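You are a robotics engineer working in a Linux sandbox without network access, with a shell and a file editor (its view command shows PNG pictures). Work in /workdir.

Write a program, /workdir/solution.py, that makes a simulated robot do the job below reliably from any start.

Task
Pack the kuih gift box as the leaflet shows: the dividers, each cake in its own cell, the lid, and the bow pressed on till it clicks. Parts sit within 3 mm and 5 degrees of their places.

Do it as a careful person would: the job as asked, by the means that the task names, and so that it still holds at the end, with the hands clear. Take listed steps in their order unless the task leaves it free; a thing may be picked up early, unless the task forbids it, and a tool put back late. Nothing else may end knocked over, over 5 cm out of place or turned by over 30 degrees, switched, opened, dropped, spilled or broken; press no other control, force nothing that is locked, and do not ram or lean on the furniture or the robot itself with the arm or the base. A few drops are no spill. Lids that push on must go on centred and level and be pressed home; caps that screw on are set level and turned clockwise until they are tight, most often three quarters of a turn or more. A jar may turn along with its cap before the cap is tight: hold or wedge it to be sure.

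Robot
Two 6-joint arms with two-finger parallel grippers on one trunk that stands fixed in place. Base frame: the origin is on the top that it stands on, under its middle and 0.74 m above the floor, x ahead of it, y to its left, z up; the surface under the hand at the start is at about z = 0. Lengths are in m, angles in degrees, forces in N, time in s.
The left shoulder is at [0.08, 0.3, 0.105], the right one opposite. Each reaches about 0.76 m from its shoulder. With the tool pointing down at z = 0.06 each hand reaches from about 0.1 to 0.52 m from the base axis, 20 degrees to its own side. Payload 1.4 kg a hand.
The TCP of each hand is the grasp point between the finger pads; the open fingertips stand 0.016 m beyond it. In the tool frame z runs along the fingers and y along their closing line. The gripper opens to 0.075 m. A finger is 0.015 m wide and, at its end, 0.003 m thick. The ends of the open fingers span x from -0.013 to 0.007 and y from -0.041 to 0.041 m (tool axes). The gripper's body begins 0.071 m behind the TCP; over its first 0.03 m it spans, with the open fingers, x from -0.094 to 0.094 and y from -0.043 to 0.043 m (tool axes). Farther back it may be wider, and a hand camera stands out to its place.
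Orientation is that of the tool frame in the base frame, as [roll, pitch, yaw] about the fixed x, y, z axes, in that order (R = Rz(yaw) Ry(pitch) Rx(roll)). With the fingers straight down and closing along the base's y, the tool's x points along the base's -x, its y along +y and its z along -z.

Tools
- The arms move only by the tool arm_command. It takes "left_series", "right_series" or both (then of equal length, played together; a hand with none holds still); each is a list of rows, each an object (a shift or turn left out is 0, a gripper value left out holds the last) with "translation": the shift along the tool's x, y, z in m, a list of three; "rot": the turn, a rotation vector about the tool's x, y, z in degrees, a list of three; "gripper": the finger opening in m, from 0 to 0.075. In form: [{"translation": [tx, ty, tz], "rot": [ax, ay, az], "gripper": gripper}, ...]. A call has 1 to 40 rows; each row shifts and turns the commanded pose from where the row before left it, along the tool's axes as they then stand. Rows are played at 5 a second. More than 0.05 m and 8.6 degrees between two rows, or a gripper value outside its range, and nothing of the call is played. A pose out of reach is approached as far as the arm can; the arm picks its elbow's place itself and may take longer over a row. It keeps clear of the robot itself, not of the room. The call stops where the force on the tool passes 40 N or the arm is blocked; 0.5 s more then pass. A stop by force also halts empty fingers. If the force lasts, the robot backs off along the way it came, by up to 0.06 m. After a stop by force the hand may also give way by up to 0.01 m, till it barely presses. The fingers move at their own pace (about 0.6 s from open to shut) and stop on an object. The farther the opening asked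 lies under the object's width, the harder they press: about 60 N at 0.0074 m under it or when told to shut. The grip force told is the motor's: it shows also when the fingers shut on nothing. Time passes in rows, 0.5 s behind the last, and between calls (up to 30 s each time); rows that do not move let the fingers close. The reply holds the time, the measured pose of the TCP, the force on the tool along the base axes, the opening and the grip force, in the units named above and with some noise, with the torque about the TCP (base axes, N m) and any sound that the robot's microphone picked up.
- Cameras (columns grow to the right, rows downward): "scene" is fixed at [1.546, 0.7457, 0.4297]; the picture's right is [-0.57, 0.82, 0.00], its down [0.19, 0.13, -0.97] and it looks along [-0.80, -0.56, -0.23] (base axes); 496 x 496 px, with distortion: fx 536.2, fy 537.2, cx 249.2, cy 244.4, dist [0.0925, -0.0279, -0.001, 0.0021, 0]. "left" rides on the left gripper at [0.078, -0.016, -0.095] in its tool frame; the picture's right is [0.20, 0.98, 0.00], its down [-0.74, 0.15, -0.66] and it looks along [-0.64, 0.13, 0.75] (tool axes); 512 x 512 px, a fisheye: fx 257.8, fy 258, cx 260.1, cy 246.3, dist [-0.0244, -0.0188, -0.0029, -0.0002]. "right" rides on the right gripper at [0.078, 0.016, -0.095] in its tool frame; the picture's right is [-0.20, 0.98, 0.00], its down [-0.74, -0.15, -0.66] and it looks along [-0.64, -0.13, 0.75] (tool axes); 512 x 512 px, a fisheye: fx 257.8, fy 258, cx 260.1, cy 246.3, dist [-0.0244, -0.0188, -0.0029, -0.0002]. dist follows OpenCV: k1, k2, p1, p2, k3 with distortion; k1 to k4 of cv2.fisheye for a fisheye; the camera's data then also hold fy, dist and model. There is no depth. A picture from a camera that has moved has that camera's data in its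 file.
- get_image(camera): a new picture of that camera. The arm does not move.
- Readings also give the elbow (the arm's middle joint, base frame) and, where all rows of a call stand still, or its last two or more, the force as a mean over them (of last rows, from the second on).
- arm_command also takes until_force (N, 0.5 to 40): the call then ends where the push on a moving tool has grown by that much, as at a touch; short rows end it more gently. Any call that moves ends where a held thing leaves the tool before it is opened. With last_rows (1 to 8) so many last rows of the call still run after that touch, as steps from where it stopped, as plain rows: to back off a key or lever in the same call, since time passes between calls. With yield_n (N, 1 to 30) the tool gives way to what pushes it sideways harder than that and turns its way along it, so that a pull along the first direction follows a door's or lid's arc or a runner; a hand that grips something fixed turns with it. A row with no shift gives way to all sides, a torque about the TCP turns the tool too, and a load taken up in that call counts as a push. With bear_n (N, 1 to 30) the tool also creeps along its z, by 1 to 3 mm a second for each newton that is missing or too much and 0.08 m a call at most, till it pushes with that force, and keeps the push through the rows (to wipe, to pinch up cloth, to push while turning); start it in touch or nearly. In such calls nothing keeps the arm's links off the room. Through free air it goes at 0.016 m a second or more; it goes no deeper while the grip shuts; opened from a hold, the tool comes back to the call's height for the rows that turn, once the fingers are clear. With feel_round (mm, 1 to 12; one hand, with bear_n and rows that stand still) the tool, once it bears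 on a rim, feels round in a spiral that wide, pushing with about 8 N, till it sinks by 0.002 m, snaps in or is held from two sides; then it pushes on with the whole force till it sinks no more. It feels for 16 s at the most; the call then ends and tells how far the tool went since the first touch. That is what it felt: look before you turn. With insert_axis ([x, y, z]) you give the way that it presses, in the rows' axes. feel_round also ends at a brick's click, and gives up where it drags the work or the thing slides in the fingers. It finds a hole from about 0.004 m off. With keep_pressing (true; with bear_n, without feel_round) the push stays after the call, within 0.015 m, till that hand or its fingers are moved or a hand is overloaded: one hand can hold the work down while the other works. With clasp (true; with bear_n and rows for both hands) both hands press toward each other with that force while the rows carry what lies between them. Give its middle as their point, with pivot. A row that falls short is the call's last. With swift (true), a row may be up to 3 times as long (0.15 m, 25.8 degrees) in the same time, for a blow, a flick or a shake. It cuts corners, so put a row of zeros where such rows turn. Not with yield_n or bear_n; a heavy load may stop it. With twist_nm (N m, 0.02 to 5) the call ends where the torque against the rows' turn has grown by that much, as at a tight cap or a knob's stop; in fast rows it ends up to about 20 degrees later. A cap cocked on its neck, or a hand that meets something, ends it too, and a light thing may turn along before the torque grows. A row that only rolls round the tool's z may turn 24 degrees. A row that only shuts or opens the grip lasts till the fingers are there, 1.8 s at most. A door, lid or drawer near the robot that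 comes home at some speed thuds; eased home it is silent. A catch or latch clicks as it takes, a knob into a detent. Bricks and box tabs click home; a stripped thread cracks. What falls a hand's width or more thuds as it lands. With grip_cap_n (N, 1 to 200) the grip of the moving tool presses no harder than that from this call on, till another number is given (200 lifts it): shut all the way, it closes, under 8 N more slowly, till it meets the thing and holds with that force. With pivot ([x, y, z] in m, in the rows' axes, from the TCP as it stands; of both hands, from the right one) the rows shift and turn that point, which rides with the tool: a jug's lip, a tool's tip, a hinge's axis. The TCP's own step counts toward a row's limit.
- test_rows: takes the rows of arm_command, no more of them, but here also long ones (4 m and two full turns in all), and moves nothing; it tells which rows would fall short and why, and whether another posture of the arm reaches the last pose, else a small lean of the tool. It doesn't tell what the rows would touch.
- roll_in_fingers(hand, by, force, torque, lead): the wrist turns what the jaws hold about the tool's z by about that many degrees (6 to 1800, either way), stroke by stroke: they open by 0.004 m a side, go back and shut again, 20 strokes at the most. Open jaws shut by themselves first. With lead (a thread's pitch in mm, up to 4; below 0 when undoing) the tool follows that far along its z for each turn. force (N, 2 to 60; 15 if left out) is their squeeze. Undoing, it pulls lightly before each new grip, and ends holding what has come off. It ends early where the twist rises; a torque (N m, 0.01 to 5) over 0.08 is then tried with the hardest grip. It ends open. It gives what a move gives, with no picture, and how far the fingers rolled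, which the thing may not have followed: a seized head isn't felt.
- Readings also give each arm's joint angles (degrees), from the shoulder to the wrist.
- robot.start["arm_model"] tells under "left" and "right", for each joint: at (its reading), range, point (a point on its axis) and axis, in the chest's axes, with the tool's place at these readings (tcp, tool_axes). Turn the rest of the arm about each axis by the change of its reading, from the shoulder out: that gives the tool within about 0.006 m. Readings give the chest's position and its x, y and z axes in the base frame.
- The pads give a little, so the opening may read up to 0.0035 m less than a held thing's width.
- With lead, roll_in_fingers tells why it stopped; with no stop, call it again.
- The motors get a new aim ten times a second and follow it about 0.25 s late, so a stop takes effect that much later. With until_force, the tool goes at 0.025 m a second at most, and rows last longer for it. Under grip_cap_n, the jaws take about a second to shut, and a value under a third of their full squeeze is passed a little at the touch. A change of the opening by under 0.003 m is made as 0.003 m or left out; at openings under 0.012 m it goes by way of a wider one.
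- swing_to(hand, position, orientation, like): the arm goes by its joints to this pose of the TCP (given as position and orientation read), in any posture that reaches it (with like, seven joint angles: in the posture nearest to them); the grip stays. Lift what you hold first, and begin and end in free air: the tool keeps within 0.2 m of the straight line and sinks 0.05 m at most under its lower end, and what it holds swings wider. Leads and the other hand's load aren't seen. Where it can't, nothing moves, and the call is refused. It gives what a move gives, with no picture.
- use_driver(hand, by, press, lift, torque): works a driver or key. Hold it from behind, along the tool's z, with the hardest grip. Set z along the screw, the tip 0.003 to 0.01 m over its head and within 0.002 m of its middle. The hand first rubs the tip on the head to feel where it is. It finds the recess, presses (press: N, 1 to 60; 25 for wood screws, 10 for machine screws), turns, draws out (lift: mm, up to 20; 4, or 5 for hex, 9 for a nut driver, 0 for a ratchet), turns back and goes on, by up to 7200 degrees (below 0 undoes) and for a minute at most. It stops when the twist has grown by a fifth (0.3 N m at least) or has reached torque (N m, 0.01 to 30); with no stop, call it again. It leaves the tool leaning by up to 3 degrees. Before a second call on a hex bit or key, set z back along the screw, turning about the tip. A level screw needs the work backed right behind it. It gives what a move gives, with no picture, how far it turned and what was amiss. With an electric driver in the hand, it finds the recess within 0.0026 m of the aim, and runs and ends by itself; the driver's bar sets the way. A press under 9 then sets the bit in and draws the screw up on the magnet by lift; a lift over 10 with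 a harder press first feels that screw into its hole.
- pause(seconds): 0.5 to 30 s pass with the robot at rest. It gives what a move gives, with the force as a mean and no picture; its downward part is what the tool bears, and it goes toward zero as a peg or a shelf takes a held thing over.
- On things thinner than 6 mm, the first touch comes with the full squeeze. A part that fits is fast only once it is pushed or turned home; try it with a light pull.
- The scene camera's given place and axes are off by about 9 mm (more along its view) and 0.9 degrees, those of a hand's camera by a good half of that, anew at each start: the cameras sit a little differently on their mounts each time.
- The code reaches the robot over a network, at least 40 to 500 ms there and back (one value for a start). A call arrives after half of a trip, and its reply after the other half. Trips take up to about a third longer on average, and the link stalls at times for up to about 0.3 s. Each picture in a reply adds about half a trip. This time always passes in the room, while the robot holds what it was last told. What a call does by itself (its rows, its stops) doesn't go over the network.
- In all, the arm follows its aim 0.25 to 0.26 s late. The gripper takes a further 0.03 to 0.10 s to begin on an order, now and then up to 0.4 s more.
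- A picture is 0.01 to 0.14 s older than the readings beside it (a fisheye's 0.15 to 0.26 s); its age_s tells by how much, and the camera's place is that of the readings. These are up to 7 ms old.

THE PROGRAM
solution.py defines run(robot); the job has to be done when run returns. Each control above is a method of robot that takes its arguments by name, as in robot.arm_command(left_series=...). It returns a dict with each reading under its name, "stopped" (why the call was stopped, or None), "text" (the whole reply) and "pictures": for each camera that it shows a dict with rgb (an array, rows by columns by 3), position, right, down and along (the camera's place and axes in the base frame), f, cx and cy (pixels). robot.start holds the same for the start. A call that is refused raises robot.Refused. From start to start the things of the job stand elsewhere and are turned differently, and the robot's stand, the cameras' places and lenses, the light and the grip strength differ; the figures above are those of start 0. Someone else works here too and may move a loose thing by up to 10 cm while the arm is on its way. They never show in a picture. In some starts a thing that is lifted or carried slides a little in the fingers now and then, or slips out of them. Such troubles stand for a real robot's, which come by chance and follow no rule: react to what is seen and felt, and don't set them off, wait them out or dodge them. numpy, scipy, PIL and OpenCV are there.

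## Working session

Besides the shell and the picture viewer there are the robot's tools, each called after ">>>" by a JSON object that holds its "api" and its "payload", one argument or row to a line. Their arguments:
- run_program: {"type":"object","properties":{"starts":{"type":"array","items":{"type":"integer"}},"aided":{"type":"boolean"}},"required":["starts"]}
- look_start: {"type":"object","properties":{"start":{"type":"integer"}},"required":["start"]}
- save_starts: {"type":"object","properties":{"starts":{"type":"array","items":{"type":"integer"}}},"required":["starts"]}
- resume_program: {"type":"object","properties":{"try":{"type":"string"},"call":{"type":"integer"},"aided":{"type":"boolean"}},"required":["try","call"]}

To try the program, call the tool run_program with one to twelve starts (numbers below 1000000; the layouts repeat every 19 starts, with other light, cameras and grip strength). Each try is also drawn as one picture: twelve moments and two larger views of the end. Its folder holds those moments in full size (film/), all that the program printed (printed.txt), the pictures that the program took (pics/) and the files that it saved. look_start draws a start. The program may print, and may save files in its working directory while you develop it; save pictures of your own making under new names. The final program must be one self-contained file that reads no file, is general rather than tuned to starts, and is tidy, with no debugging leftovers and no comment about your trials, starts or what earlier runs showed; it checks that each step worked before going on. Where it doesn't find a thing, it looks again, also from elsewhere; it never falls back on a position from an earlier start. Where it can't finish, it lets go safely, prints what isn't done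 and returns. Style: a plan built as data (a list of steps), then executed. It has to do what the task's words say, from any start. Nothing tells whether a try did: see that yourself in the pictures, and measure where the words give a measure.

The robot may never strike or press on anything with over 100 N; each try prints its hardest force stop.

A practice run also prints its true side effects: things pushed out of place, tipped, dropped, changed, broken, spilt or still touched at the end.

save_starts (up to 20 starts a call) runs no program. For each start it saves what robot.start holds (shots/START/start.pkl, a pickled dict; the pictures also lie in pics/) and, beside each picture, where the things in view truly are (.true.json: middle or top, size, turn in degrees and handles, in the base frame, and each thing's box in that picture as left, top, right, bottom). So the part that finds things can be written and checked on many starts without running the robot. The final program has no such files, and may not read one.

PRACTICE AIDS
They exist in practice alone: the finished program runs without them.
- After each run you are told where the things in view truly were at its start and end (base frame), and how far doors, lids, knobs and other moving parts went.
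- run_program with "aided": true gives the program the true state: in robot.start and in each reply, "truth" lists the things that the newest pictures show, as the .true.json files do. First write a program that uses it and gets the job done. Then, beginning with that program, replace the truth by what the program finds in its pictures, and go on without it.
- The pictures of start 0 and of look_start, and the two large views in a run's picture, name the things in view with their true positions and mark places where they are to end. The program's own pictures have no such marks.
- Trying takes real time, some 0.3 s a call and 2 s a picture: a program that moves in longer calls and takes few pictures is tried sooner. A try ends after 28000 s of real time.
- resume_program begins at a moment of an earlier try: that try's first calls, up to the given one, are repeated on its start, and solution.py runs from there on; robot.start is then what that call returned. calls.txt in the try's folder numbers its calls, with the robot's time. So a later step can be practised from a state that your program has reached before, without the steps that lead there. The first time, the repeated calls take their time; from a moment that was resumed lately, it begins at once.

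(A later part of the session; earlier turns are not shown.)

```bash
cd /workdir/dev; cat src/c_seeing.py
```

```text
# ---------------------------------------------------------------- pictures

PALETTE = np.array(list(COLOUR.values()), float)
LUMA = np.array([.3, .59, .11])
SCATTER = .3 ** 2 * PALETTE[:, :, None] * PALETTE[:, None] + 9 ** 2 * np.eye(3)


def contrasts():
    """For each pair of stuffs, the mix of red, green and blue that steps by one between them in any shade."""
    step = PALETTE[:, None] - PALETTE
    mix = np.linalg.solve(SCATTER[:, None] + SCATTER, step[..., None])[..., 0]
    power = (mix * step).sum(-1, keepdims=True)
    mix, plainness = mix / np.maximum(power, 1.5), np.clip(power[..., 0] / 8, .1, 1) * (power[..., 0] > .2)
    for lit, behind in [(top, 'shade') for top in ('pink', 'yellow', 'blue', 'green')] + [('yellow', 'lemon')]:
        pair = STUFF.index(lit), STUFF.index(behind)
        mix[pair], plainness[pair] = 2 * LUMA / (PALETTE[pair[0]] @ LUMA), .6
    return mix, plainness


CONTRAST, PLAINNESS = contrasts()
HUES = dict(blue=(90, 165, .25), pink=(10, 65, .33), red=(-40, 10, .5), yellow=(-102, -45, .27),
            green=(-142, -102, .3), ribbon=(-178, -138, .3))    # from and to in degrees, least saturation


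class View:
    """A fisheye picture, balanced on the table's colour. Points are given in the camera's axes."""

    def __init__(self, picture, pose, balance):
        self.focus = np.array([picture['f'], picture['fy']])
        self.centre, self.bend = np.array([picture['cx'], picture['cy']]), np.r_[picture['dist'][::-1], 1]
        rgb = picture['rgb'].astype(np.float32)
        self.pixels = np.dstack(np.meshgrid(*map(np.arange, rgb.shape[1::-1])))
        self.lit = (norm(self.pixels - self.centre) < 262).astype(np.uint8)
        self.clear = self.lit.copy()
        self.balance = self.table_colour(rgb[::4, ::4], pose, balance)
        self.image = rgb * (PALETTE[0] / self.balance).astype(np.float32)

    def table_colour(self, rgb, pose, known):
        rays = self.rays(self.pixels[::4, ::4]) @ pose[:3, :3].T
        red, green, blue = np.moveaxis(rgb + 1, -1, 0)
        pink = ((rays[..., 2] < -pose[2, 3]) & (green > 50) & (red > 1.06 * green) & (red < 1.5 * green)
                & (red * blue > 1.02 * green ** 2) & (blue < 1.15 * green))
        if pink.sum() < 100:
            return known
        return np.median(rgb[pink & (green >= np.median(green[pink]))], axis=0)

    def project(self, points):
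        r = np.hypot(points[..., 0], points[..., 1]) + 1e-12
        angle = np.arctan2(r, points[..., 2])
        scale = angle * np.polyval(self.bend, np.minimum(angle, 1.3) ** 2) / r
        return points[..., :2] * scale[..., None] * self.focus + self.centre

    def rays(self, pixels):
        xy = (pixels - self.centre) / self.focus
        angle = r = norm(xy)[..., None] + 1e-12
        for _ in range(6):
            angle = r / np.polyval(self.bend, np.minimum(angle, 1.3) ** 2)
        return np.concatenate([xy * np.sin(angle) / r, np.cos(angle)], -1)

    @staticmethod
    def sample(image, pixels, how=cv2.INTER_LINEAR):
        count = pixels.size // 2
        spots = np.zeros((count // 512 + 1, 512, 2), np.float32)
        spots.reshape(-1, 2)[:count] = pixels.reshape(-1, 2)
        values = cv2.remap(image, spots, None, how).reshape((-1,) + image.shape[2:])
        return values[:count].reshape(pixels.shape[:-1] + image.shape[2:])

    def sees(self, pixels):
        return self.sample(self.clear, pixels, cv2.INTER_NEAREST) > 0

    def cover(self, shape, pose, margin=3):
        """Marks the pixels as hidden that a shape stands in front of."""
        t = np.linspace(0, 1, 16)[:, None, None]
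        for k in range(len(shape.stuff)):
            edges = shape.edges[shape.owners == k]
            points = apply(pose, (edges[:, 0] * (1 - t) + edges[:, 1] * t).reshape(-1, 3))
            points = points[points[:, 2] > .05 * norm(points)]
            if len(points):
                hull = cv2.convexHull(self.project(points).round().astype(np.int32))
                cv2.fillConvexPoly(self.clear, hull, 0)
                cv2.polylines(self.clear, [hull], True, 0, 2 * margin)

    def soft(self):
        return cv2.GaussianBlur(self.image, None, 1.5)

    def slopes(self):
        """By what part each colour changes from pixel to pixel, rightward and downward."""
        image = np.log(cv2.GaussianBlur(self.image, None, .8) + 20)
        return cv2.Sobel(image, -1, 1, 0) / 8, cv2.Sobel(image, -1, 0, 1) / 8

    def tints(self):
        """For each tint a picture that tells how much each pixel has it, from 0 to 1."""
        image = cv2.GaussianBlur(self.image, None, .7)
        red, green, blue = np.moveaxis(np.log(image + 8), -1, 0)
        warm, cool, light = red - green - .08, blue - green + .06, image.mean(-1)
        hue, strength = np.arctan2(cool, warm) / DEG, np.hypot(warm, cool)
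        tints = {name: (hue > low) & (hue < high) & (strength > least) for name, (low, high, least) in HUES.items()}
        tints.update(table=(warm > .065) & (warm < .32) & (abs(cool + .03) < .14) & (light > 60),
                     dark=(light < 70) & (strength < .35), pale=(warm < .07) & (strength < .38) & (light > 55),
                     bright=np.clip(image[..., 1] / cv2.blur(image[..., 1], (25, 25)) - .8, 0, .5) * 2,
                     gilt=np.clip((cv2.medianBlur(cool, 5) + cv2.blur(cool, (15, 15))) / 2 - cool - .02, 0, .08) / .08)
        tints['glare'] = (light > 165) & (strength < .33) & ((warm < .065) | (abs(cool + .03) > .07))
        tints['paper'] = tints['pale'] & (light > .7 * cv2.dilate(light, np.ones((31, 31))))
        return {name: cv2.GaussianBlur(tint.astype(np.float32), None, .8) for name, tint in tints.items()}

    def spot(self, look, camera, free, places, count):
        """The likeliest poses of a thing with this look at the given places, judged by the free pixels."""
        period, rows = look
        free = free.astype(np.float32)

        def rate(poses, tint, wanted, points):
            pixels = self.project(apply(inv(camera) @ poses, np.array(points) * MM))
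            seen, has = self.sample(free, pixels), self.sample(self.tints[tint], pixels)
            return ((seen * (has if wanted else 1 - has)).mean(-1) + .05) / (seen.mean(-1) + .25)

        poses = flat(*places.T, np.arctan2(*(camera[:2, 3] - places).T[::-1]))
        poses = poses[rate(poses, *rows[0]) > .45]
        if period == 360:
            poses = poses[np.argsort(norm(poses[:, :3, 3] - camera[:3, 3]))[:1500]]
        turns = about(2, np.arange(0, period or 1, 6) * DEG)
        scores = np.ones((len(turns), len(poses)))
        for done, row in enumerate(rows, 1):
            alive = np.nonzero(scores > .3 ** done * .5)
            scores[alive] *= rate(poses[alive[1]] @ turns[alive[0]], *row)
            scores[scores < .45 ** len(rows)] = 0
        found, apart = [], max(norm(np.array(rows[1][2])[:, :2]).mean() * MM / 2, .03)
        while len(found) < count and scores.size and scores.max() > 0:
            turn, place = np.unravel_index(scores.argmax(), scores.shape)
            found.append((poses[place] @ turns[turn], scores.max() ** (1 / len(rows))))
            scores[:, norm(poses[:, :3, 3] - poses[place, :3, 3]) < apart] = 0
        return found

    def agreement(self, shape, pose, scene):
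        """How many pixels of a shape should show, and the share of them that have its tints or are washed out."""
        corners = self.project(apply(pose, np.concatenate(shape.corners))).clip(0, 511)
        low, size = corners.min(0), np.ptp(corners, axis=0) + 1e-6
        pixels = low + size * np.random.default_rng(0).random((1200, 2))
        pixels = pixels[self.sees(pixels)]
        rays = self.rays(pixels)
        depth, stuff = first_hit([(shape, pose)], rays)
        shows = np.isfinite(depth)
        shows[shows] = depth[shows] < first_hit(scene, rays[shows])[0]
        has, count = 0., 0
        for name, (tint, usual) in TINT_OF.items():
            spots = pixels[shows & (stuff == STUFF.index(name))]
            if len(spots):
                tinted, washed = (self.sample(self.tints[which], spots) for which in (tint, 'glare'))
                has += np.maximum(tinted / usual, washed).sum()
                count += len(spots)
        return count * size.prod() / 1200, has / max(count, 1)


def first_hit(scene, rays):
    """Distance and stuff of what each camera ray meets first in a scene: a list of (shape, pose)."""
    depth, stuff = np.full(len(rays), np.inf), np.full(len(rays), STUFF.index('far'))
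    for shape, pose in scene:
        far, met = shape.hit(-pose[:3, 3] @ pose[:3, :3], rays @ pose[:3, :3])
        depth, stuff = np.minimum(depth, far), np.where(far < depth, met, stuff)
    return depth, stuff


class Outline:
    """Points along the visible outline of a shape, with the colour step to be expected across each."""

    def __init__(self, view, shape, pose, scene):
        eye = -pose[:3, 3] @ pose[:3, :3]
        facing = np.einsum('nkj,nj->nk', shape.edges[:, 2:], eye - shape.edges[:, 0])
        rim = (facing[:, 0] * facing[:, 1] < 0) & shape.traced[shape.owners]
        edges, owners = shape.edges[rim], shape.owners[rim]
        lengths = norm(view.project(apply(pose, edges[:, 1])) - view.project(apply(pose, edges[:, 0])))
        ends = np.cumsum(np.minimum(lengths, 300))
        gap = np.clip(ends[-1] / 400, 2, 5)
        steps = np.interp(np.arange(.5 * gap, ends[-1] + gap / 2, gap), np.r_[0, ends], np.arange(len(ends) + 1))
        index = np.minimum(steps.astype(int), len(ends) - 1)
        a, b, n1, n2 = np.moveaxis(edges[index], 1, 0)
        points = a + (b - a) * (steps - index)[:, None]
        out = unit(np.cross(b - a, points - eye))
        out *= np.sign((out * (n1 + n2)).sum(1))[:, None]
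        far = norm(points - eye)
        on, beside = apply(pose, points), apply(pose, points + out * far[:, None] * 1.5 / view.focus[0])
        depth, back = first_hit([(shape, pose), *scene], unit(np.r_[on, beside]))
        stuff, back = shape.stuff[owners[index]], back[len(on):]
        face = np.where(facing[rim][index, :1] > 0, n1, n2)
        mirrors = (stuff == STUFF.index('card')) & (face[:, 2] < .5) & ((face * (eye - points)).sum(1) < .6 * far)
        keep = (view.sees(view.project(on)) & (depth[:len(on)] > far - .8 * MM) & ~mirrors
                & (depth[len(on):] > far - 4 * MM) & (PLAINNESS[stuff, back] > 0))
        self.view, self.gap = view, gap
        self.points, self.along, self.out = points[keep], unit(b - a)[keep], out[keep]
        self.stuff, self.back = stuff[keep], back[keep]
        self.contrast = CONTRAST[self.stuff, self.back]

    def pixels(self, pose):
        """Where the points lie in the picture, and their outward normals there."""
        at, ahead, outside = (self.view.project(apply(pose, self.points + 1e-4 * step))
                              for step in (0, self.along, self.out))
        normal = unit((ahead - at)[..., ::-1] * [1, -1])
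        return at, normal * np.sign(((outside - at) * normal).sum(-1, keepdims=True))

    def score(self, poses, width, most=70):
        """How well the colours on both sides of the outline agree, for each of a stack of poses."""
        pick = slice(None, None, len(self.points) // most + 1)
        normal = self.pixels(poses[0])[1][pick]
        at = self.view.project(apply(poses, self.points[pick]))
        inside, outside = at - width * normal, at + width * normal
        step = self.view.sample(self.view.soft, inside) - self.view.sample(self.view.soft, outside)
        step = np.clip((step * self.contrast[pick]).sum(-1), -.3, .7) / .7
        return np.where(self.view.sees(inside) & self.view.sees(outside), step, .15).mean(-1)

    def crispness(self, pose):
        """The part of the outline along which there runs an edge, of whatever colours."""
        at, normal = self.pixels(pose)
        along, offsets = normal[:, None, ::-1] * [1, -1], np.arange(-4, 5) / 2
        line = at[:, None] + offsets[:, None] * normal[:, None]
        slopes = np.stack([sum(self.view.sample(image, line + k * along) for k in (-1.5, 0, 1.5)) / 3
                           for image in self.view.slopes], -1)
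        across, askew = (norm((slopes * way[:, :, None]).sum(-1)) for way in (normal[:, None], along))
        height = summit(across, offsets[1:-1], 1, (across > 1.5 * askew)[:, 1:-1])[1]
        return np.clip(height / .02 - 1, 0, 1).mean()

    def seek(self, pose, reach):
        """For each point the likeliest edge within reach pixels: (place, normal, trust).

        Colour tells which edge it is; brightness, which the camera keeps sharper, tells just where it lies.
        """
        at, normal = self.pixels(pose)
        offsets = np.arange(-2 * reach - 8, 2 * reach + 9) / 2
        line = at[:, None] + offsets[:, None] * normal[:, None]
        along = normal[:, None, ::-1] * [1, -1]
        colours = sum(self.view.sample(self.view.image, line + k * along) for k in (-1, 0, 1)) / 3
        colours[~self.view.sees(line)] = np.nan
        slopes = (colours[:, :-6] + 2 * colours[:, 1:-5] + colours[:, 2:-4]
                  - colours[:, 4:-2] - 2 * colours[:, 5:-1] - colours[:, 6:]) / 4
        offsets = offsets[4:-4]
        near = np.exp(-(offsets / reach) ** 2) * (abs(offsets) <= reach)
        rough, height = summit(np.einsum('nsc,nc->ns', slopes, self.contrast), offsets, .5, near)
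        step = (PALETTE[self.stuff] - PALETTE[self.back]) @ LUMA
        light = np.sign(step[:, None]) * (slopes @ LUMA)
        fine, sharp = summit(light, offsets, 60, np.exp(-((offsets - rough[:, None]) / 2) ** 2))
        offset = np.where((abs(step) > 40) & (sharp > 20) & (abs(fine - rough) < 2.8), fine, rough)
        return at + offset[:, None] * normal, normal, np.clip((height - .05) / .15, 0, 1)


def summit(curves, places, most, liking):
    """The place and the height of each curve's best peak; heights count up to a limit, and as they are liked."""
    before, middle, after = curves[:, :-2], curves[:, 1:-1], curves[:, 2:]
    peaks = np.where((middle >= before) & (middle > after) & (liking > 0), middle, 0)
    best = (np.clip(peaks, 0, most) * liking).argmax(1)
    a, b, c, peak = (np.nan_to_num(v[np.arange(len(best)), best]) for v in (before, middle, after, peaks))
    return places[best] + .5 * np.clip((a - c) / np.minimum(2 * (a - 2 * b + c), -1e-6), -.5, .5), peak


class Match:
    """A shape's pose in a view, found from a guess with this covariance (as a twist in the shape's axes).

    The fit begins at the start, a twist from the guess, or else where a search has ended.
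    offset is the twist from the guess, weight its information matrix, share the part of the outline that is seen
    in the expected colours, and crisp the part that is seen at all.
    """

    def __init__(self, view, shape, guess, doubt, scene, start=None):
        self.offset, self.weight = np.zeros(6) if start is None else start, np.zeros((6, 6))
        self.share = self.crisp = self.length = 0.
        trace = lambda: Outline(view, shape, guess @ twist(self.offset), scene)
        outline, prior = trace(), np.linalg.inv(doubt)
        if len(outline.points) < 12:
            return
        if start is None:
            self.search(outline, guess, doubt)
        for reach in (5, 4, 3, 2, 2):
            if reach in (5, 3):
                outline = trace()
            if len(outline.points) < 12:
                return
            edge, normal, trust = outline.seek(guess @ twist(self.offset), reach)
            poses = guess @ twist(self.offset + 1e-6 * np.eye(7, 6, -1))
            misses = ((view.project(apply(poses, outline.points)) - edge) * normal).sum(-1)
            miss, J, step = misses[0], (misses[1:] - misses[0]).T / 1e-6, np.zeros(6)
            for width in np.array([3, 2, 1.5, 1, 1, 1]) * max(reach / 4, .7):
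                w = trust / (1 + ((miss + J @ step) / width) ** 2) ** 2 * outline.gap / 10
                self.weight = J.T @ (J * w[:, None])
                step = -np.linalg.solve(self.weight + prior, J.T @ (w * miss) + prior @ self.offset)
            self.offset = self.offset + step
        self.share = np.average(trust * (abs(miss + J @ step) < 1.2), weights=PLAINNESS[outline.stuff, outline.back])
        self.crisp, self.length = outline.crispness(guess @ twist(self.offset)), len(miss) * outline.gap
        self.pull = prior @ self.offset + self.weight @ self.offset

    def search(self, outline, guess, doubt):
        """Narrows a wide guess down by drawing poses and keeping those that fit the picture best."""
        draws, prior, cloud = np.random.default_rng(0), np.linalg.inv(doubt), doubt
        for _ in range(5):
            offsets = self.offset + draws.normal(size=(500, 6)) @ np.linalg.cholesky(cloud).T * 1.3
            offsets[0] = self.offset
            poses = guess @ twist(offsets)
            scatter = norm(outline.view.project(apply(poses[:40], outline.points[::5])).std(0)).mean()
            if scatter < 1.8:
                return
            score = outline.score(poses, np.clip(scatter / 5, 1.5, 4))
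            best = offsets[np.argsort(.008 * (offsets @ prior * offsets).sum(1) - score)[:15]]
            self.offset = best[:3].mean(0) if scatter < 4 else best[0]
            cloud = .7 * np.cov(best.T) + .1 * cloud
```

>>> {"api": "run_program", "payload": {
  "starts": [120,128,129,130,131,132],
  "aided": true
}}

```text
start 120: the program ran to its end; ended at 1000 s after 461 calls; force stops 0; side effects: none; picture: runs/088_start120/film.png
truly, at the start (base frame, m): gift box middle [0.563, -0.124, 0.019], turned -177.0 degrees; yellow divider middle [0.692, 0.124, 0.017], turned 172.0 degrees; yellow divider middle [0.688, 0.093, 0.017], turned 172.0 degrees; white divider middle [0.683, 0.061, 0.017], turned 172.0 degrees; white divider middle [0.678, 0.029, 0.017], turned 172.0 degrees; yellow tapioca cake middle [0.261, 0.004, 0.018], turned 160.0 degrees; pink layer cake middle [0.341, 0.051, 0.018], turned 167.0 degrees; blue rice cake middle [0.197, 0.021, 0.018], turned 163.0 degrees; green rice cake middle [0.324, -0.013, 0.018], turned 170.0 degrees; red bean cake middle [0.214, 0.085, 0.017], turned 166.0 degrees; green rice cake middle [0.307, -0.077, 0.018], turned 162.0 degrees; blue rice cake middle [0.18, -0.043, 0.018], turned 169.0 degrees; pink layer cake middle [0.278, 0.068, 0.018], turned 165.0 degrees; yellow tapioca cake middle [0.244, -0.06, 0.018], turned 161.0 degrees; clear lid middle [0.818, -0.207, 0.016], turned -146.0 degrees; ribbon bow middle [0.4, -0.191, 0.018], turned -79.0 degrees
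truly, at the end (base frame, m): gift box middle [0.362, 0.204, 0.019], turned -106.0 degrees; yellow divider middle [0.371, 0.233, 0.017], turned 164.0 degrees; yellow divider middle [0.353, 0.175, 0.017], turned 164.0 degrees; white divider middle [0.333, 0.213, 0.017], turned -106.0 degrees; white divider middle [0.391, 0.196, 0.017], turned -106.0 degrees; yellow tapioca cake middle [0.437, 0.244, 0.02], turned 164.0 degrees; pink layer cake middle [0.345, 0.145, 0.02], turned 74.0 degrees; blue rice cake middle [0.32, 0.279, 0.02], turned -106.0 degrees; green rice cake middle [0.42, 0.187, 0.02], turned 164.0 degrees; red bean cake middle [0.361, 0.204, 0.019], turned 154.0 degrees; green rice cake middle [0.302, 0.221, 0.02], turned 164.0 degrees; blue rice cake middle [0.403, 0.127, 0.02], turned -106.0 degrees; pink layer cake middle [0.378, 0.262, 0.02], turned -106.0 degrees; yellow tapioca cake middle [0.286, 0.162, 0.02], turned 164.0 degrees; clear lid middle [0.363, 0.205, 0.042], turned -106.0 degrees; ribbon bow middle [0.363, 0.205, 0.061], turned -32.0 degrees
Setback: the white divider is caught on its way down
ALL DONE
SCORE 15 parts, worst yc 1.9 mm, yd 0 deg | 0.7 0.7 0.7 0.5 1.9 0.6 0.4 1.0 0.5 1.8 0.7 1.4 1.0 1.4 1.4
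real 1076s cpu 156s looks 126 calls 460

start 128: the program ran to its end; ended at 926 s after 523 calls; force stops 0; side effects: none; picture: runs/088_start128/film.png
truly, at the start (base frame, m): gift box middle [0.477, 0.005, 0.019], turned -86.0 degrees; yellow divider middle [0.68, 0.188, 0.017], turned -170.0 degrees; yellow divider middle [0.685, 0.156, 0.017], turned -170.0 degrees; white divider middle [0.691, 0.125, 0.017], turned -170.0 degrees; white divider middle [0.696, 0.093, 0.017], turned -170.0 degrees; yellow tapioca cake middle [0.227, -0.036, 0.018], turned 170.0 degrees; pink layer cake middle [0.298, 0.024, 0.018], turned 177.0 degrees; blue rice cake middle [0.161, -0.03, 0.018], turned 173.0 degrees; green rice cake middle [0.292, -0.042, 0.018], turned 180.0 degrees; red bean cake middle [0.167, 0.036, 0.017], turned 176.0 degrees; green rice cake middle [0.287, -0.108, 0.018], turned 172.0 degrees; blue rice cake middle [0.155, -0.096, 0.018], turned 179.0 degrees; pink layer cake middle [0.233, 0.03, 0.018], turned 175.0 degrees; yellow tapioca cake middle [0.221, -0.102, 0.018], turned 171.0 degrees; clear lid middle [0.803, -0.099, 0.016], turned -169.0 degrees; ribbon bow middle [0.376, -0.211, 0.018], turned 115.0 degrees
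truly, at the end (base frame, m): gift box middle [0.468, 0.178, 0.019], turned -72.0 degrees; yellow divider middle [0.497, 0.187, 0.017], turned 108.0 degrees; yellow divider middle [0.439, 0.169, 0.017], turned 108.0 degrees; white divider middle [0.459, 0.208, 0.017], turned -162.0 degrees; white divider middle [0.477, 0.15, 0.017], turned -163.0 degrees; yellow tapioca cake middle [0.543, 0.139, 0.02], turned -72.0 degrees; pink layer cake middle [0.525, 0.198, 0.02], turned -72.0 degrees; blue rice cake middle [0.507, 0.256, 0.02], turned -72.0 degrees; green rice cake middle [0.486, 0.122, 0.02], turned -162.0 degrees; red bean cake middle [0.467, 0.179, 0.019], turned -158.0 degrees; green rice cake middle [0.449, 0.237, 0.02], turned -163.0 degrees; blue rice cake middle [0.427, 0.102, 0.02], turned 107.0 degrees; pink layer cake middle [0.41, 0.16, 0.02], turned -73.0 degrees; yellow tapioca cake middle [0.39, 0.219, 0.02], turned -73.0 degrees; clear lid middle [0.468, 0.18, 0.042], turned -162.0 degrees; ribbon bow middle [0.468, 0.18, 0.061], turned 165.0 degrees
RESURVEY [np.float64(0.86), np.float64(0.8)] [ 2.6 -1.   2.4] [ 3.9  0.1 -0.4]
Setback: the green cake does not sit right
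Setback: the blue cake does not sit right
ALL DONE
SCORE 15 parts, worst gc 2.2 mm, wd 1 deg | 0.4 0.4 1.1 1.1 1.9 2.2 1.5 0.9 1.1 2.0 2.2 1.0 1.4 2.0 2.0
real 1025s cpu 156s looks 148 calls 522

start 129: the program ran to its end; ended at 1384 s after 602 calls; force stops 0; side effects: none; picture: runs/088_start129/film.png
truly, at the start (base frame, m): gift box middle [0.526, 0.06, 0.019], turned 4.0 degrees; yellow divider middle [0.797, 0.199, 0.017], turned 141.0 degrees; yellow divider middle [0.777, 0.174, 0.017], turned 141.0 degrees; white divider middle [0.757, 0.149, 0.017], turned 141.0 degrees; white divider middle [0.736, 0.124, 0.017], turned 141.0 degrees; yellow tapioca cake middle [0.243, 0.053, 0.018], turned 142.0 degrees; pink layer cake middle [0.334, 0.073, 0.018], turned 149.0 degrees; blue rice cake middle [0.187, 0.089, 0.018], turned 145.0 degrees; green rice cake middle [0.298, 0.017, 0.018], turned 152.0 degrees; red bean cake middle [0.223, 0.144, 0.017], turned 148.0 degrees; green rice cake middle [0.263, -0.038, 0.018], turned 144.0 degrees; blue rice cake middle [0.152, 0.033, 0.018], turned 151.0 degrees; pink layer cake middle [0.278, 0.109, 0.018], turned 147.0 degrees; yellow tapioca cake middle [0.207, -0.003, 0.018], turned 143.0 degrees; clear lid middle [0.73, -0.203, 0.016], turned -21.0 degrees; ribbon bow middle [0.398, -0.215, 0.018], turned -54.0 degrees
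truly, at the end (base frame, m): gift box middle [0.451, -0.091, 0.019], turned -23.0 degrees; yellow divider middle [0.423, -0.079, 0.017], turned 67.0 degrees; yellow divider middle [0.479, -0.103, 0.017], turned 67.0 degrees; white divider middle [0.463, -0.063, 0.017], turned 157.0 degrees; white divider middle [0.44, -0.119, 0.017], turned 157.0 degrees; yellow tapioca cake middle [0.418, -0.012, 0.02], turned 157.0 degrees; pink layer cake middle [0.509, -0.115, 0.02], turned 67.0 degrees; blue rice cake middle [0.53, -0.06, 0.02], turned -113.0 degrees; green rice cake middle [0.475, -0.035, 0.02], turned 157.0 degrees; red bean cake middle [0.452, -0.092, 0.019], turned 96.0 degrees; green rice cake middle [0.427, -0.147, 0.02], turned 157.0 degrees; pink layer cake middle [0.394, -0.067, 0.02], turned 68.0 degrees; yellow tapioca cake middle [0.486, -0.171, 0.02], turned 158.0 degrees; clear lid middle [0.453, -0.09, 0.042], turned -23.0 degrees; ribbon bow middle [0.453, -0.09, 0.061], turned -73.0 degrees; gift box leaflet middle [0.373, -0.377, 0.133], turned -179.0 degrees
Setback: the pink cake does not sit right
Setback: the blue cake does not sit right
Setback: there is no way to take the blue cake to its place
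ALL DONE
SCORE 15 parts, worst yc 2.7 mm, yc 1 deg | 0.1 0.1 0.1 0.9 1.2 2.7 1.9 0.9 1.6 1.2 0.2 0.2 1.4 2.2 2.2
real 1466s cpu 217s looks 172 calls 601

start 130: the program ran to its end; ended at 1116 s after 581 calls; force stops 0; side effects: lean to cookie tin was pushed out of place; picture: runs/088_start130/film.png
truly, at the start (base frame, m): gift box middle [0.477, -0.059, 0.019], turned -121.0 degrees; yellow divider middle [0.169, -0.052, 0.017], turned -41.0 degrees; yellow divider middle [0.19, -0.028, 0.017], turned -41.0 degrees; white divider middle [0.211, -0.004, 0.017], turned -41.0 degrees; white divider middle [0.232, 0.02, 0.017], turned -41.0 degrees; yellow tapioca cake middle [0.541, -0.412, 0.018], turned -32.0 degrees; pink layer cake middle [0.452, -0.44, 0.018], turned -25.0 degrees; blue rice cake middle [0.599, -0.443, 0.018], turned -29.0 degrees; green rice cake middle [0.482, -0.382, 0.018], turned -22.0 degrees; red bean cake middle [0.569, -0.501, 0.017], turned -26.0 degrees; green rice cake middle [0.512, -0.323, 0.018], turned -30.0 degrees; blue rice cake middle [0.63, -0.384, 0.018], turned -23.0 degrees; pink layer cake middle [0.51, -0.471, 0.018], turned -27.0 degrees; yellow tapioca cake middle [0.571, -0.354, 0.018], turned -31.0 degrees; clear lid middle [0.326, 0.158, 0.016], turned 117.0 degrees; ribbon bow middle [0.328, -0.223, 0.018], turned -134.0 degrees
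truly, at the end (base frame, m): gift box middle [0.478, -0.059, 0.019], turned -121.0 degrees; yellow divider middle [0.463, -0.085, 0.017], turned 149.0 degrees; yellow divider middle [0.494, -0.033, 0.017], turned 150.0 degrees; white divider middle [0.452, -0.043, 0.017], turned -121.0 degrees; white divider middle [0.505, -0.074, 0.017], turned -121.0 degrees; yellow tapioca cake middle [0.394, -0.081, 0.02], turned 60.0 degrees; pink layer cake middle [0.446, -0.112, 0.02], turned 60.0 degrees; blue rice cake middle [0.5, -0.142, 0.02], turned 60.0 degrees; green rice cake middle [0.425, -0.028, 0.02], turned -31.0 degrees; red bean cake middle [0.478, -0.058, 0.019], turned 46.0 degrees; green rice cake middle [0.53, -0.09, 0.02], turned -30.0 degrees; blue rice cake middle [0.456, 0.025, 0.02], turned 59.0 degrees; pink layer cake middle [0.51, -0.008, 0.02], turned 59.0 degrees; yellow tapioca cake middle [0.561, -0.037, 0.02], turned 59.0 degrees; clear lid middle [0.48, -0.059, 0.042], turned 59.0 degrees; ribbon bow middle [0.48, -0.059, 0.061], turned -123.0 degrees
RESURVEY [np.float64(0.79), np.float64(0.86)] [-3.  0. -1.] [ 1.5  0.7 -1.6]
Setback: the red cake is not seen
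Setback: the red cake is not seen
Setback: the hand was stopped
Setback: the pink cake does not sit right
ALL DONE
SCORE 15 parts, worst cl 2.0 mm, yd 1 deg | 0.7 0.3 0.3 1.1 1.2 1.3 0.9 1.4 1.3 1.2 0.8 0.5 1.0 2.0 2.0
real 1176s cpu 159s looks 185 calls 580

start 131: the program ran to its end; ended at 1173 s after 543 calls; force stops 0; side effects: none; picture: runs/088_start131/film.png
truly, at the start (base frame, m): gift box middle [0.481, 0.041, 0.019], turned 111.0 degrees; yellow divider middle [0.76, 0.198, 0.017], turned 151.0 degrees; yellow divider middle [0.744, 0.17, 0.017], turned 151.0 degrees; white divider middle [0.729, 0.142, 0.017], turned 151.0 degrees; white divider middle [0.713, 0.114, 0.017], turned 151.0 degrees; yellow tapioca cake middle [0.222, -0.092, 0.018], turned 173.0 degrees; pink layer cake middle [0.29, -0.028, 0.018], turned -180.0 degrees; blue rice cake middle [0.156, -0.09, 0.018], turned 176.0 degrees; green rice cake middle [0.288, -0.094, 0.018], turned -177.0 degrees; red bean cake middle [0.158, -0.024, 0.017], turned 179.0 degrees; green rice cake middle [0.286, -0.16, 0.018], turned 175.0 degrees; blue rice cake middle [0.154, -0.156, 0.018], turned -178.0 degrees; pink layer cake middle [0.224, -0.026, 0.018], turned 178.0 degrees; yellow tapioca cake middle [0.22, -0.158, 0.018], turned 174.0 degrees; clear lid middle [0.768, -0.083, 0.016], turned 175.0 degrees; ribbon bow middle [0.423, -0.171, 0.018], turned -74.0 degrees
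truly, at the end (base frame, m): gift box middle [0.312, 0.13, 0.019], turned 84.0 degrees; yellow divider middle [0.343, 0.127, 0.017], turned 84.0 degrees; yellow divider middle [0.282, 0.133, 0.017], turned 84.0 degrees; white divider middle [0.316, 0.161, 0.017], turned 174.0 degrees; white divider middle [0.31, 0.1, 0.017], turned 174.0 degrees; yellow tapioca cake middle [0.258, 0.197, 0.02], turned -96.0 degrees; pink layer cake middle [0.373, 0.125, 0.02], turned -96.0 degrees; blue rice cake middle [0.245, 0.078, 0.02], turned -96.0 degrees; green rice cake middle [0.318, 0.191, 0.02], turned 174.0 degrees; red bean cake middle [0.312, 0.131, 0.019], turned -168.0 degrees; green rice cake middle [0.306, 0.07, 0.02], turned -96.0 degrees; blue rice cake middle [0.379, 0.185, 0.02], turned -96.0 degrees; pink layer cake middle [0.252, 0.138, 0.02], turned -96.0 degrees; yellow tapioca cake middle [0.364, 0.064, 0.02], turned -96.0 degrees; clear lid middle [0.314, 0.131, 0.042], turned 174.0 degrees; ribbon bow middle [0.314, 0.131, 0.061], turned -44.0 degrees
RESURVEY [np.float64(0.72), np.float64(0.82)] [-3.1 -0.5 -0.3] [-3.9 -1.2  0. ]
Setback: the yellow cake does not sit right
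ALL DONE
SCORE 15 parts, worst yc 2.5 mm, yd 0 deg | 0.7 0.4 1.1 1.2 0.3 2.5 1.4 1.8 2.3 0.7 0.5 0.8 1.0 2.2 2.2
real 1251s cpu 194s looks 150 calls 542

start 132: the program ran to its end; ended at 681 s after 399 calls; force stops 0; side effects: none; picture: runs/088_start132/film.png
truly, at the start (base frame, m): gift box middle [0.323, 0.225, 0.019], turned -36.0 degrees; yellow divider middle [0.49, 0.395, 0.017], turned -148.0 degrees; yellow divider middle [0.507, 0.367, 0.017], turned -148.0 degrees; white divider middle [0.524, 0.34, 0.017], turned -148.0 degrees; white divider middle [0.54, 0.313, 0.017], turned -148.0 degrees; yellow tapioca cake middle [0.247, -0.076, 0.018], turned -136.0 degrees; pink layer cake middle [0.241, 0.017, 0.018], turned -129.0 degrees; blue rice cake middle [0.204, -0.126, 0.018], turned -133.0 degrees; green rice cake middle [0.291, -0.026, 0.018], turned -126.0 degrees; red bean cake middle [0.154, -0.082, 0.017], turned -130.0 degrees; green rice cake middle [0.341, -0.07, 0.018], turned -134.0 degrees; blue rice cake middle [0.254, -0.169, 0.018], turned -127.0 degrees; pink layer cake middle [0.198, -0.033, 0.018], turned -131.0 degrees; yellow tapioca cake middle [0.297, -0.12, 0.018], turned -135.0 degrees; clear lid middle [0.745, 0.211, 0.016], turned 37.0 degrees; ribbon bow middle [0.447, 0.097, 0.018], turned -18.0 degrees
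truly, at the end (base frame, m): gift box middle [0.324, 0.225, 0.019], turned -36.0 degrees; yellow divider middle [0.306, 0.201, 0.017], turned 144.0 degrees; yellow divider middle [0.342, 0.25, 0.017], turned 144.0 degrees; white divider middle [0.3, 0.244, 0.017], turned -126.0 degrees; white divider middle [0.349, 0.208, 0.017], turned -126.0 degrees; yellow tapioca cake middle [0.239, 0.213, 0.02], turned -37.0 degrees; pink layer cake middle [0.288, 0.176, 0.02], turned -36.0 degrees; blue rice cake middle [0.337, 0.14, 0.02], turned -126.0 degrees; green rice cake middle [0.275, 0.262, 0.02], turned -126.0 degrees; red bean cake middle [0.324, 0.225, 0.019], turned -41.0 degrees; green rice cake middle [0.373, 0.189, 0.02], turned -126.0 degrees; blue rice cake middle [0.31, 0.311, 0.02], turned -126.0 degrees; pink layer cake middle [0.359, 0.275, 0.02], turned 54.0 degrees; yellow tapioca cake middle [0.409, 0.24, 0.02], turned -126.0 degrees; clear lid middle [0.325, 0.225, 0.042], turned 54.0 degrees; ribbon bow middle [0.325, 0.225, 0.061], turned 1.0 degrees
ALL DONE
SCORE 15 parts, worst yc 1.5 mm, yc 1 deg | 0.7 0.3 1.3 1.0 1.5 1.5 0.4 1.1 0.5 0.9 1.2 0.4 0.0 1.0 1.0
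real 759s cpu 103s looks 117 calls 398
```

View /workdir/runs/088_start130/film.png

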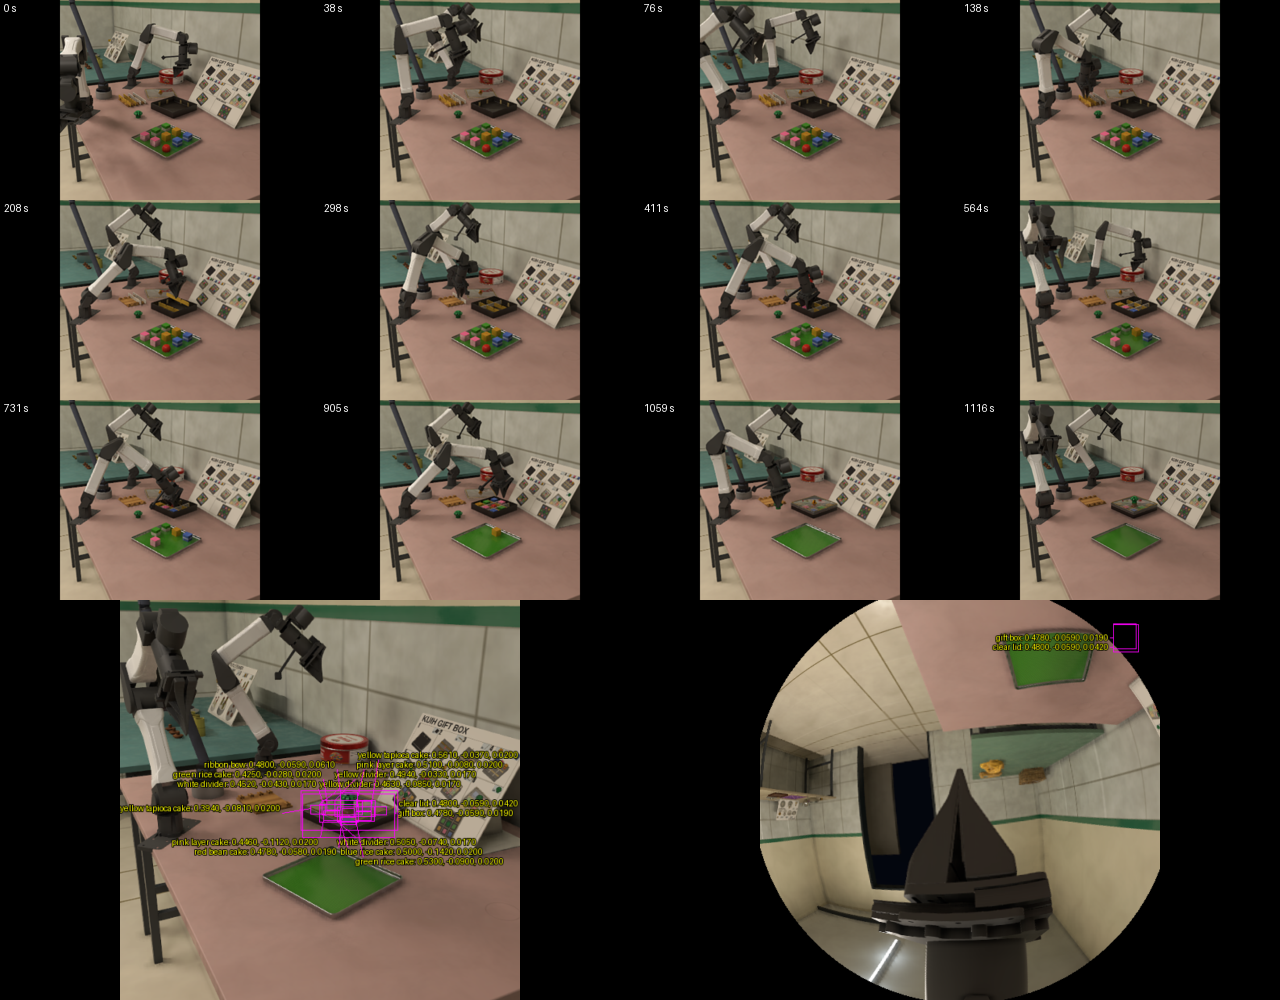

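```bash
cd /workdir/dev; cat lg.sh f.sh; grep -n -i "setback\|^ *CK\|CK " ../runs/088_start130/log.txt | cut -c1-120 | head -60; ls ../runs/088_start130 | grep -v ck_
```

```text
#!/bin/bash
# lg.sh RUN from-pattern n : compact log
sed 's/ miss.*//; s/stopped in row \([0-9]*\) ([a-z ]*): the held thing left the tool.*/LEFT@\1/; s/; the commanded pose.*//; s/lag \[[^]]*\] //; s/  */ /g; s/\[ /[/g' ../runs/$1/log.txt | grep -A${3:-30} -m1 -- "$2" | cut -c1-${W:-150}
#!/bin/bash
sed -n "$2,$3p" ../runs/$1/log.txt | sed 's/stopped in row \([0-9]*\) ([a-z ]*): the held thing left the tool.*/LEFT@\1/; s/; the commanded pose.*//; s/lag \[[^]]*\] //; s/  */ /g; s/\[ /[/g; s/inhand.*//' | cut -c1-${W:-140}
1:CK 0 0
5:CK 1 2
62:CK 2 56
67:CK 3 56
70:CK 4 56
99:CK 5 81
130:CK 6 108
165:CK 7 139
195:CK 8 165
197:CK 9 165
200:CK 10 165
228:CK 11 189
251:CK 12 208
283:CK 13 236
289:SETBACK the red cake is not seen
332:SETBACK the red cake is not seen
397:SETBACK the hand was stopped
426:CK 14 369
449:CK 15 388
474:CK 16 409
501:CK 17 432
529:SETBACK the pink cake does not sit right
558:CK 18 481
582:CK 19 501
583:STEP check the yellow cake of picture 4 again
587:CK 20 503
588:STEP check the pink cake of picture 4 again
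590:CK 21 503
591:STEP check the blue cake of picture 4 again
593:CK 22 503
594:STEP check the red cake of picture 5 again
596:CK 23 503
597:STEP check the green cake of picture 5 again
599:CK 24 503
600:STEP check the green cake of picture 5 again
602:CK 25 503
603:STEP check the blue cake of picture 6 again
605:CK 26 503
606:STEP check the pink cake of picture 6 again
610:CK 27 505
611:STEP check the yellow cake of picture 6 again
613:CK 28 505
646:CK 29 534
L001.jpg
L002.jpg
L003.jpg
L004.jpg
L005.jpg
L006.jpg
L007.jpg
L008.jpg
L009.jpg
L010.jpg
L011.jpg
L012.jpg
L013.jpg
L014.jpg
L015.jpg
L016.jpg
L017.jpg
L018.jpg
L019.jpg
L020.jpg
L021.jpg
L022.jpg
L023.jpg
L024.jpg
L025.jpg
L026.jpg
L027.jpg
L028.jpg
L029.jpg
L030.jpg
L031.jpg
L032.jpg
L033.jpg
L034.jpg
L035.jpg
L036.jpg
L037.jpg
L038.jpg
L039.jpg
L040.jpg
L041.jpg
L042.jpg
L043.jpg
L044.jpg
L045.jpg
L046.jpg
L047.jpg
L048.jpg
L049.jpg
L050.jpg
L051.jpg
L052.jpg
L053.jpg
L054.jpg
L055.jpg
L056.jpg
L057.jpg
L058.jpg
L059.jpg
L060.jpg
L061.jpg
L062.jpg
L063.jpg
L064.jpg
L065.jpg
L066.jpg
L067.jpg
L068.jpg
L069.jpg
L070.jpg
L071.jpg
L072.jpg
L073.jpg
L074.jpg
L075.jpg
L076.jpg
L077.jpg
L078.jpg
L079.jpg
L080.jpg
L081.jpg
L082.jpg
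L083.jpg
L084.jpg
L085.jpg
L086.jpg
L087.jpg
L088.jpg
L089.jpg
L090.jpg
L091.jpg
L092.jpg
L093.jpg
L094.jpg
L095.jpg
L096.jpg
L097.jpg
L098.jpg
L099.jpg
L100.jpg
L101.jpg
L102.jpg
L103.jpg
L104.jpg
L105.jpg
L106.jpg
L107.jpg
L108.jpg
L109.jpg
L110.jpg
L111.jpg
L112.jpg
L113.jpg
L114.jpg
L115.jpg
L116.jpg
L117.jpg
L118.jpg
L119.jpg
L120.jpg
L121.jpg
L122.jpg
L123.jpg
L124.jpg
L125.jpg
L126.jpg
L127.jpg
L128.jpg
L129.jpg
L130.jpg
L131.jpg
L132.jpg
L133.jpg
L134.jpg
L135.jpg
L136.jpg
L137.jpg
L138.jpg
L139.jpg
L140.jpg
L141.jpg
L142.jpg
L143.jpg
L144.jpg
L145.jpg
L146.jpg
L147.jpg
L148.jpg
L149.jpg
L150.jpg
L151.jpg
L152.jpg
L153.jpg
L154.jpg
L155.jpg
L156.jpg
L157.jpg
L158.jpg
L159.jpg
L160.jpg
L161.jpg
L162.jpg
L163.jpg
L164.jpg
L165.jpg
L166.jpg
L167.jpg
L168.jpg
L169.jpg
L170.jpg
L171.jpg
L172.jpg
L173.jpg
L174.jpg
L175.jpg
L176.jpg
L177.jpg
L178.jpg
L179.jpg
L180.jpg
L181.jpg
L182.jpg
L183.jpg
L184.jpg
L185.jpg
calls.txt
film
film.png
log.txt
pics
printed.txt
rec.pkl
solution.py
```

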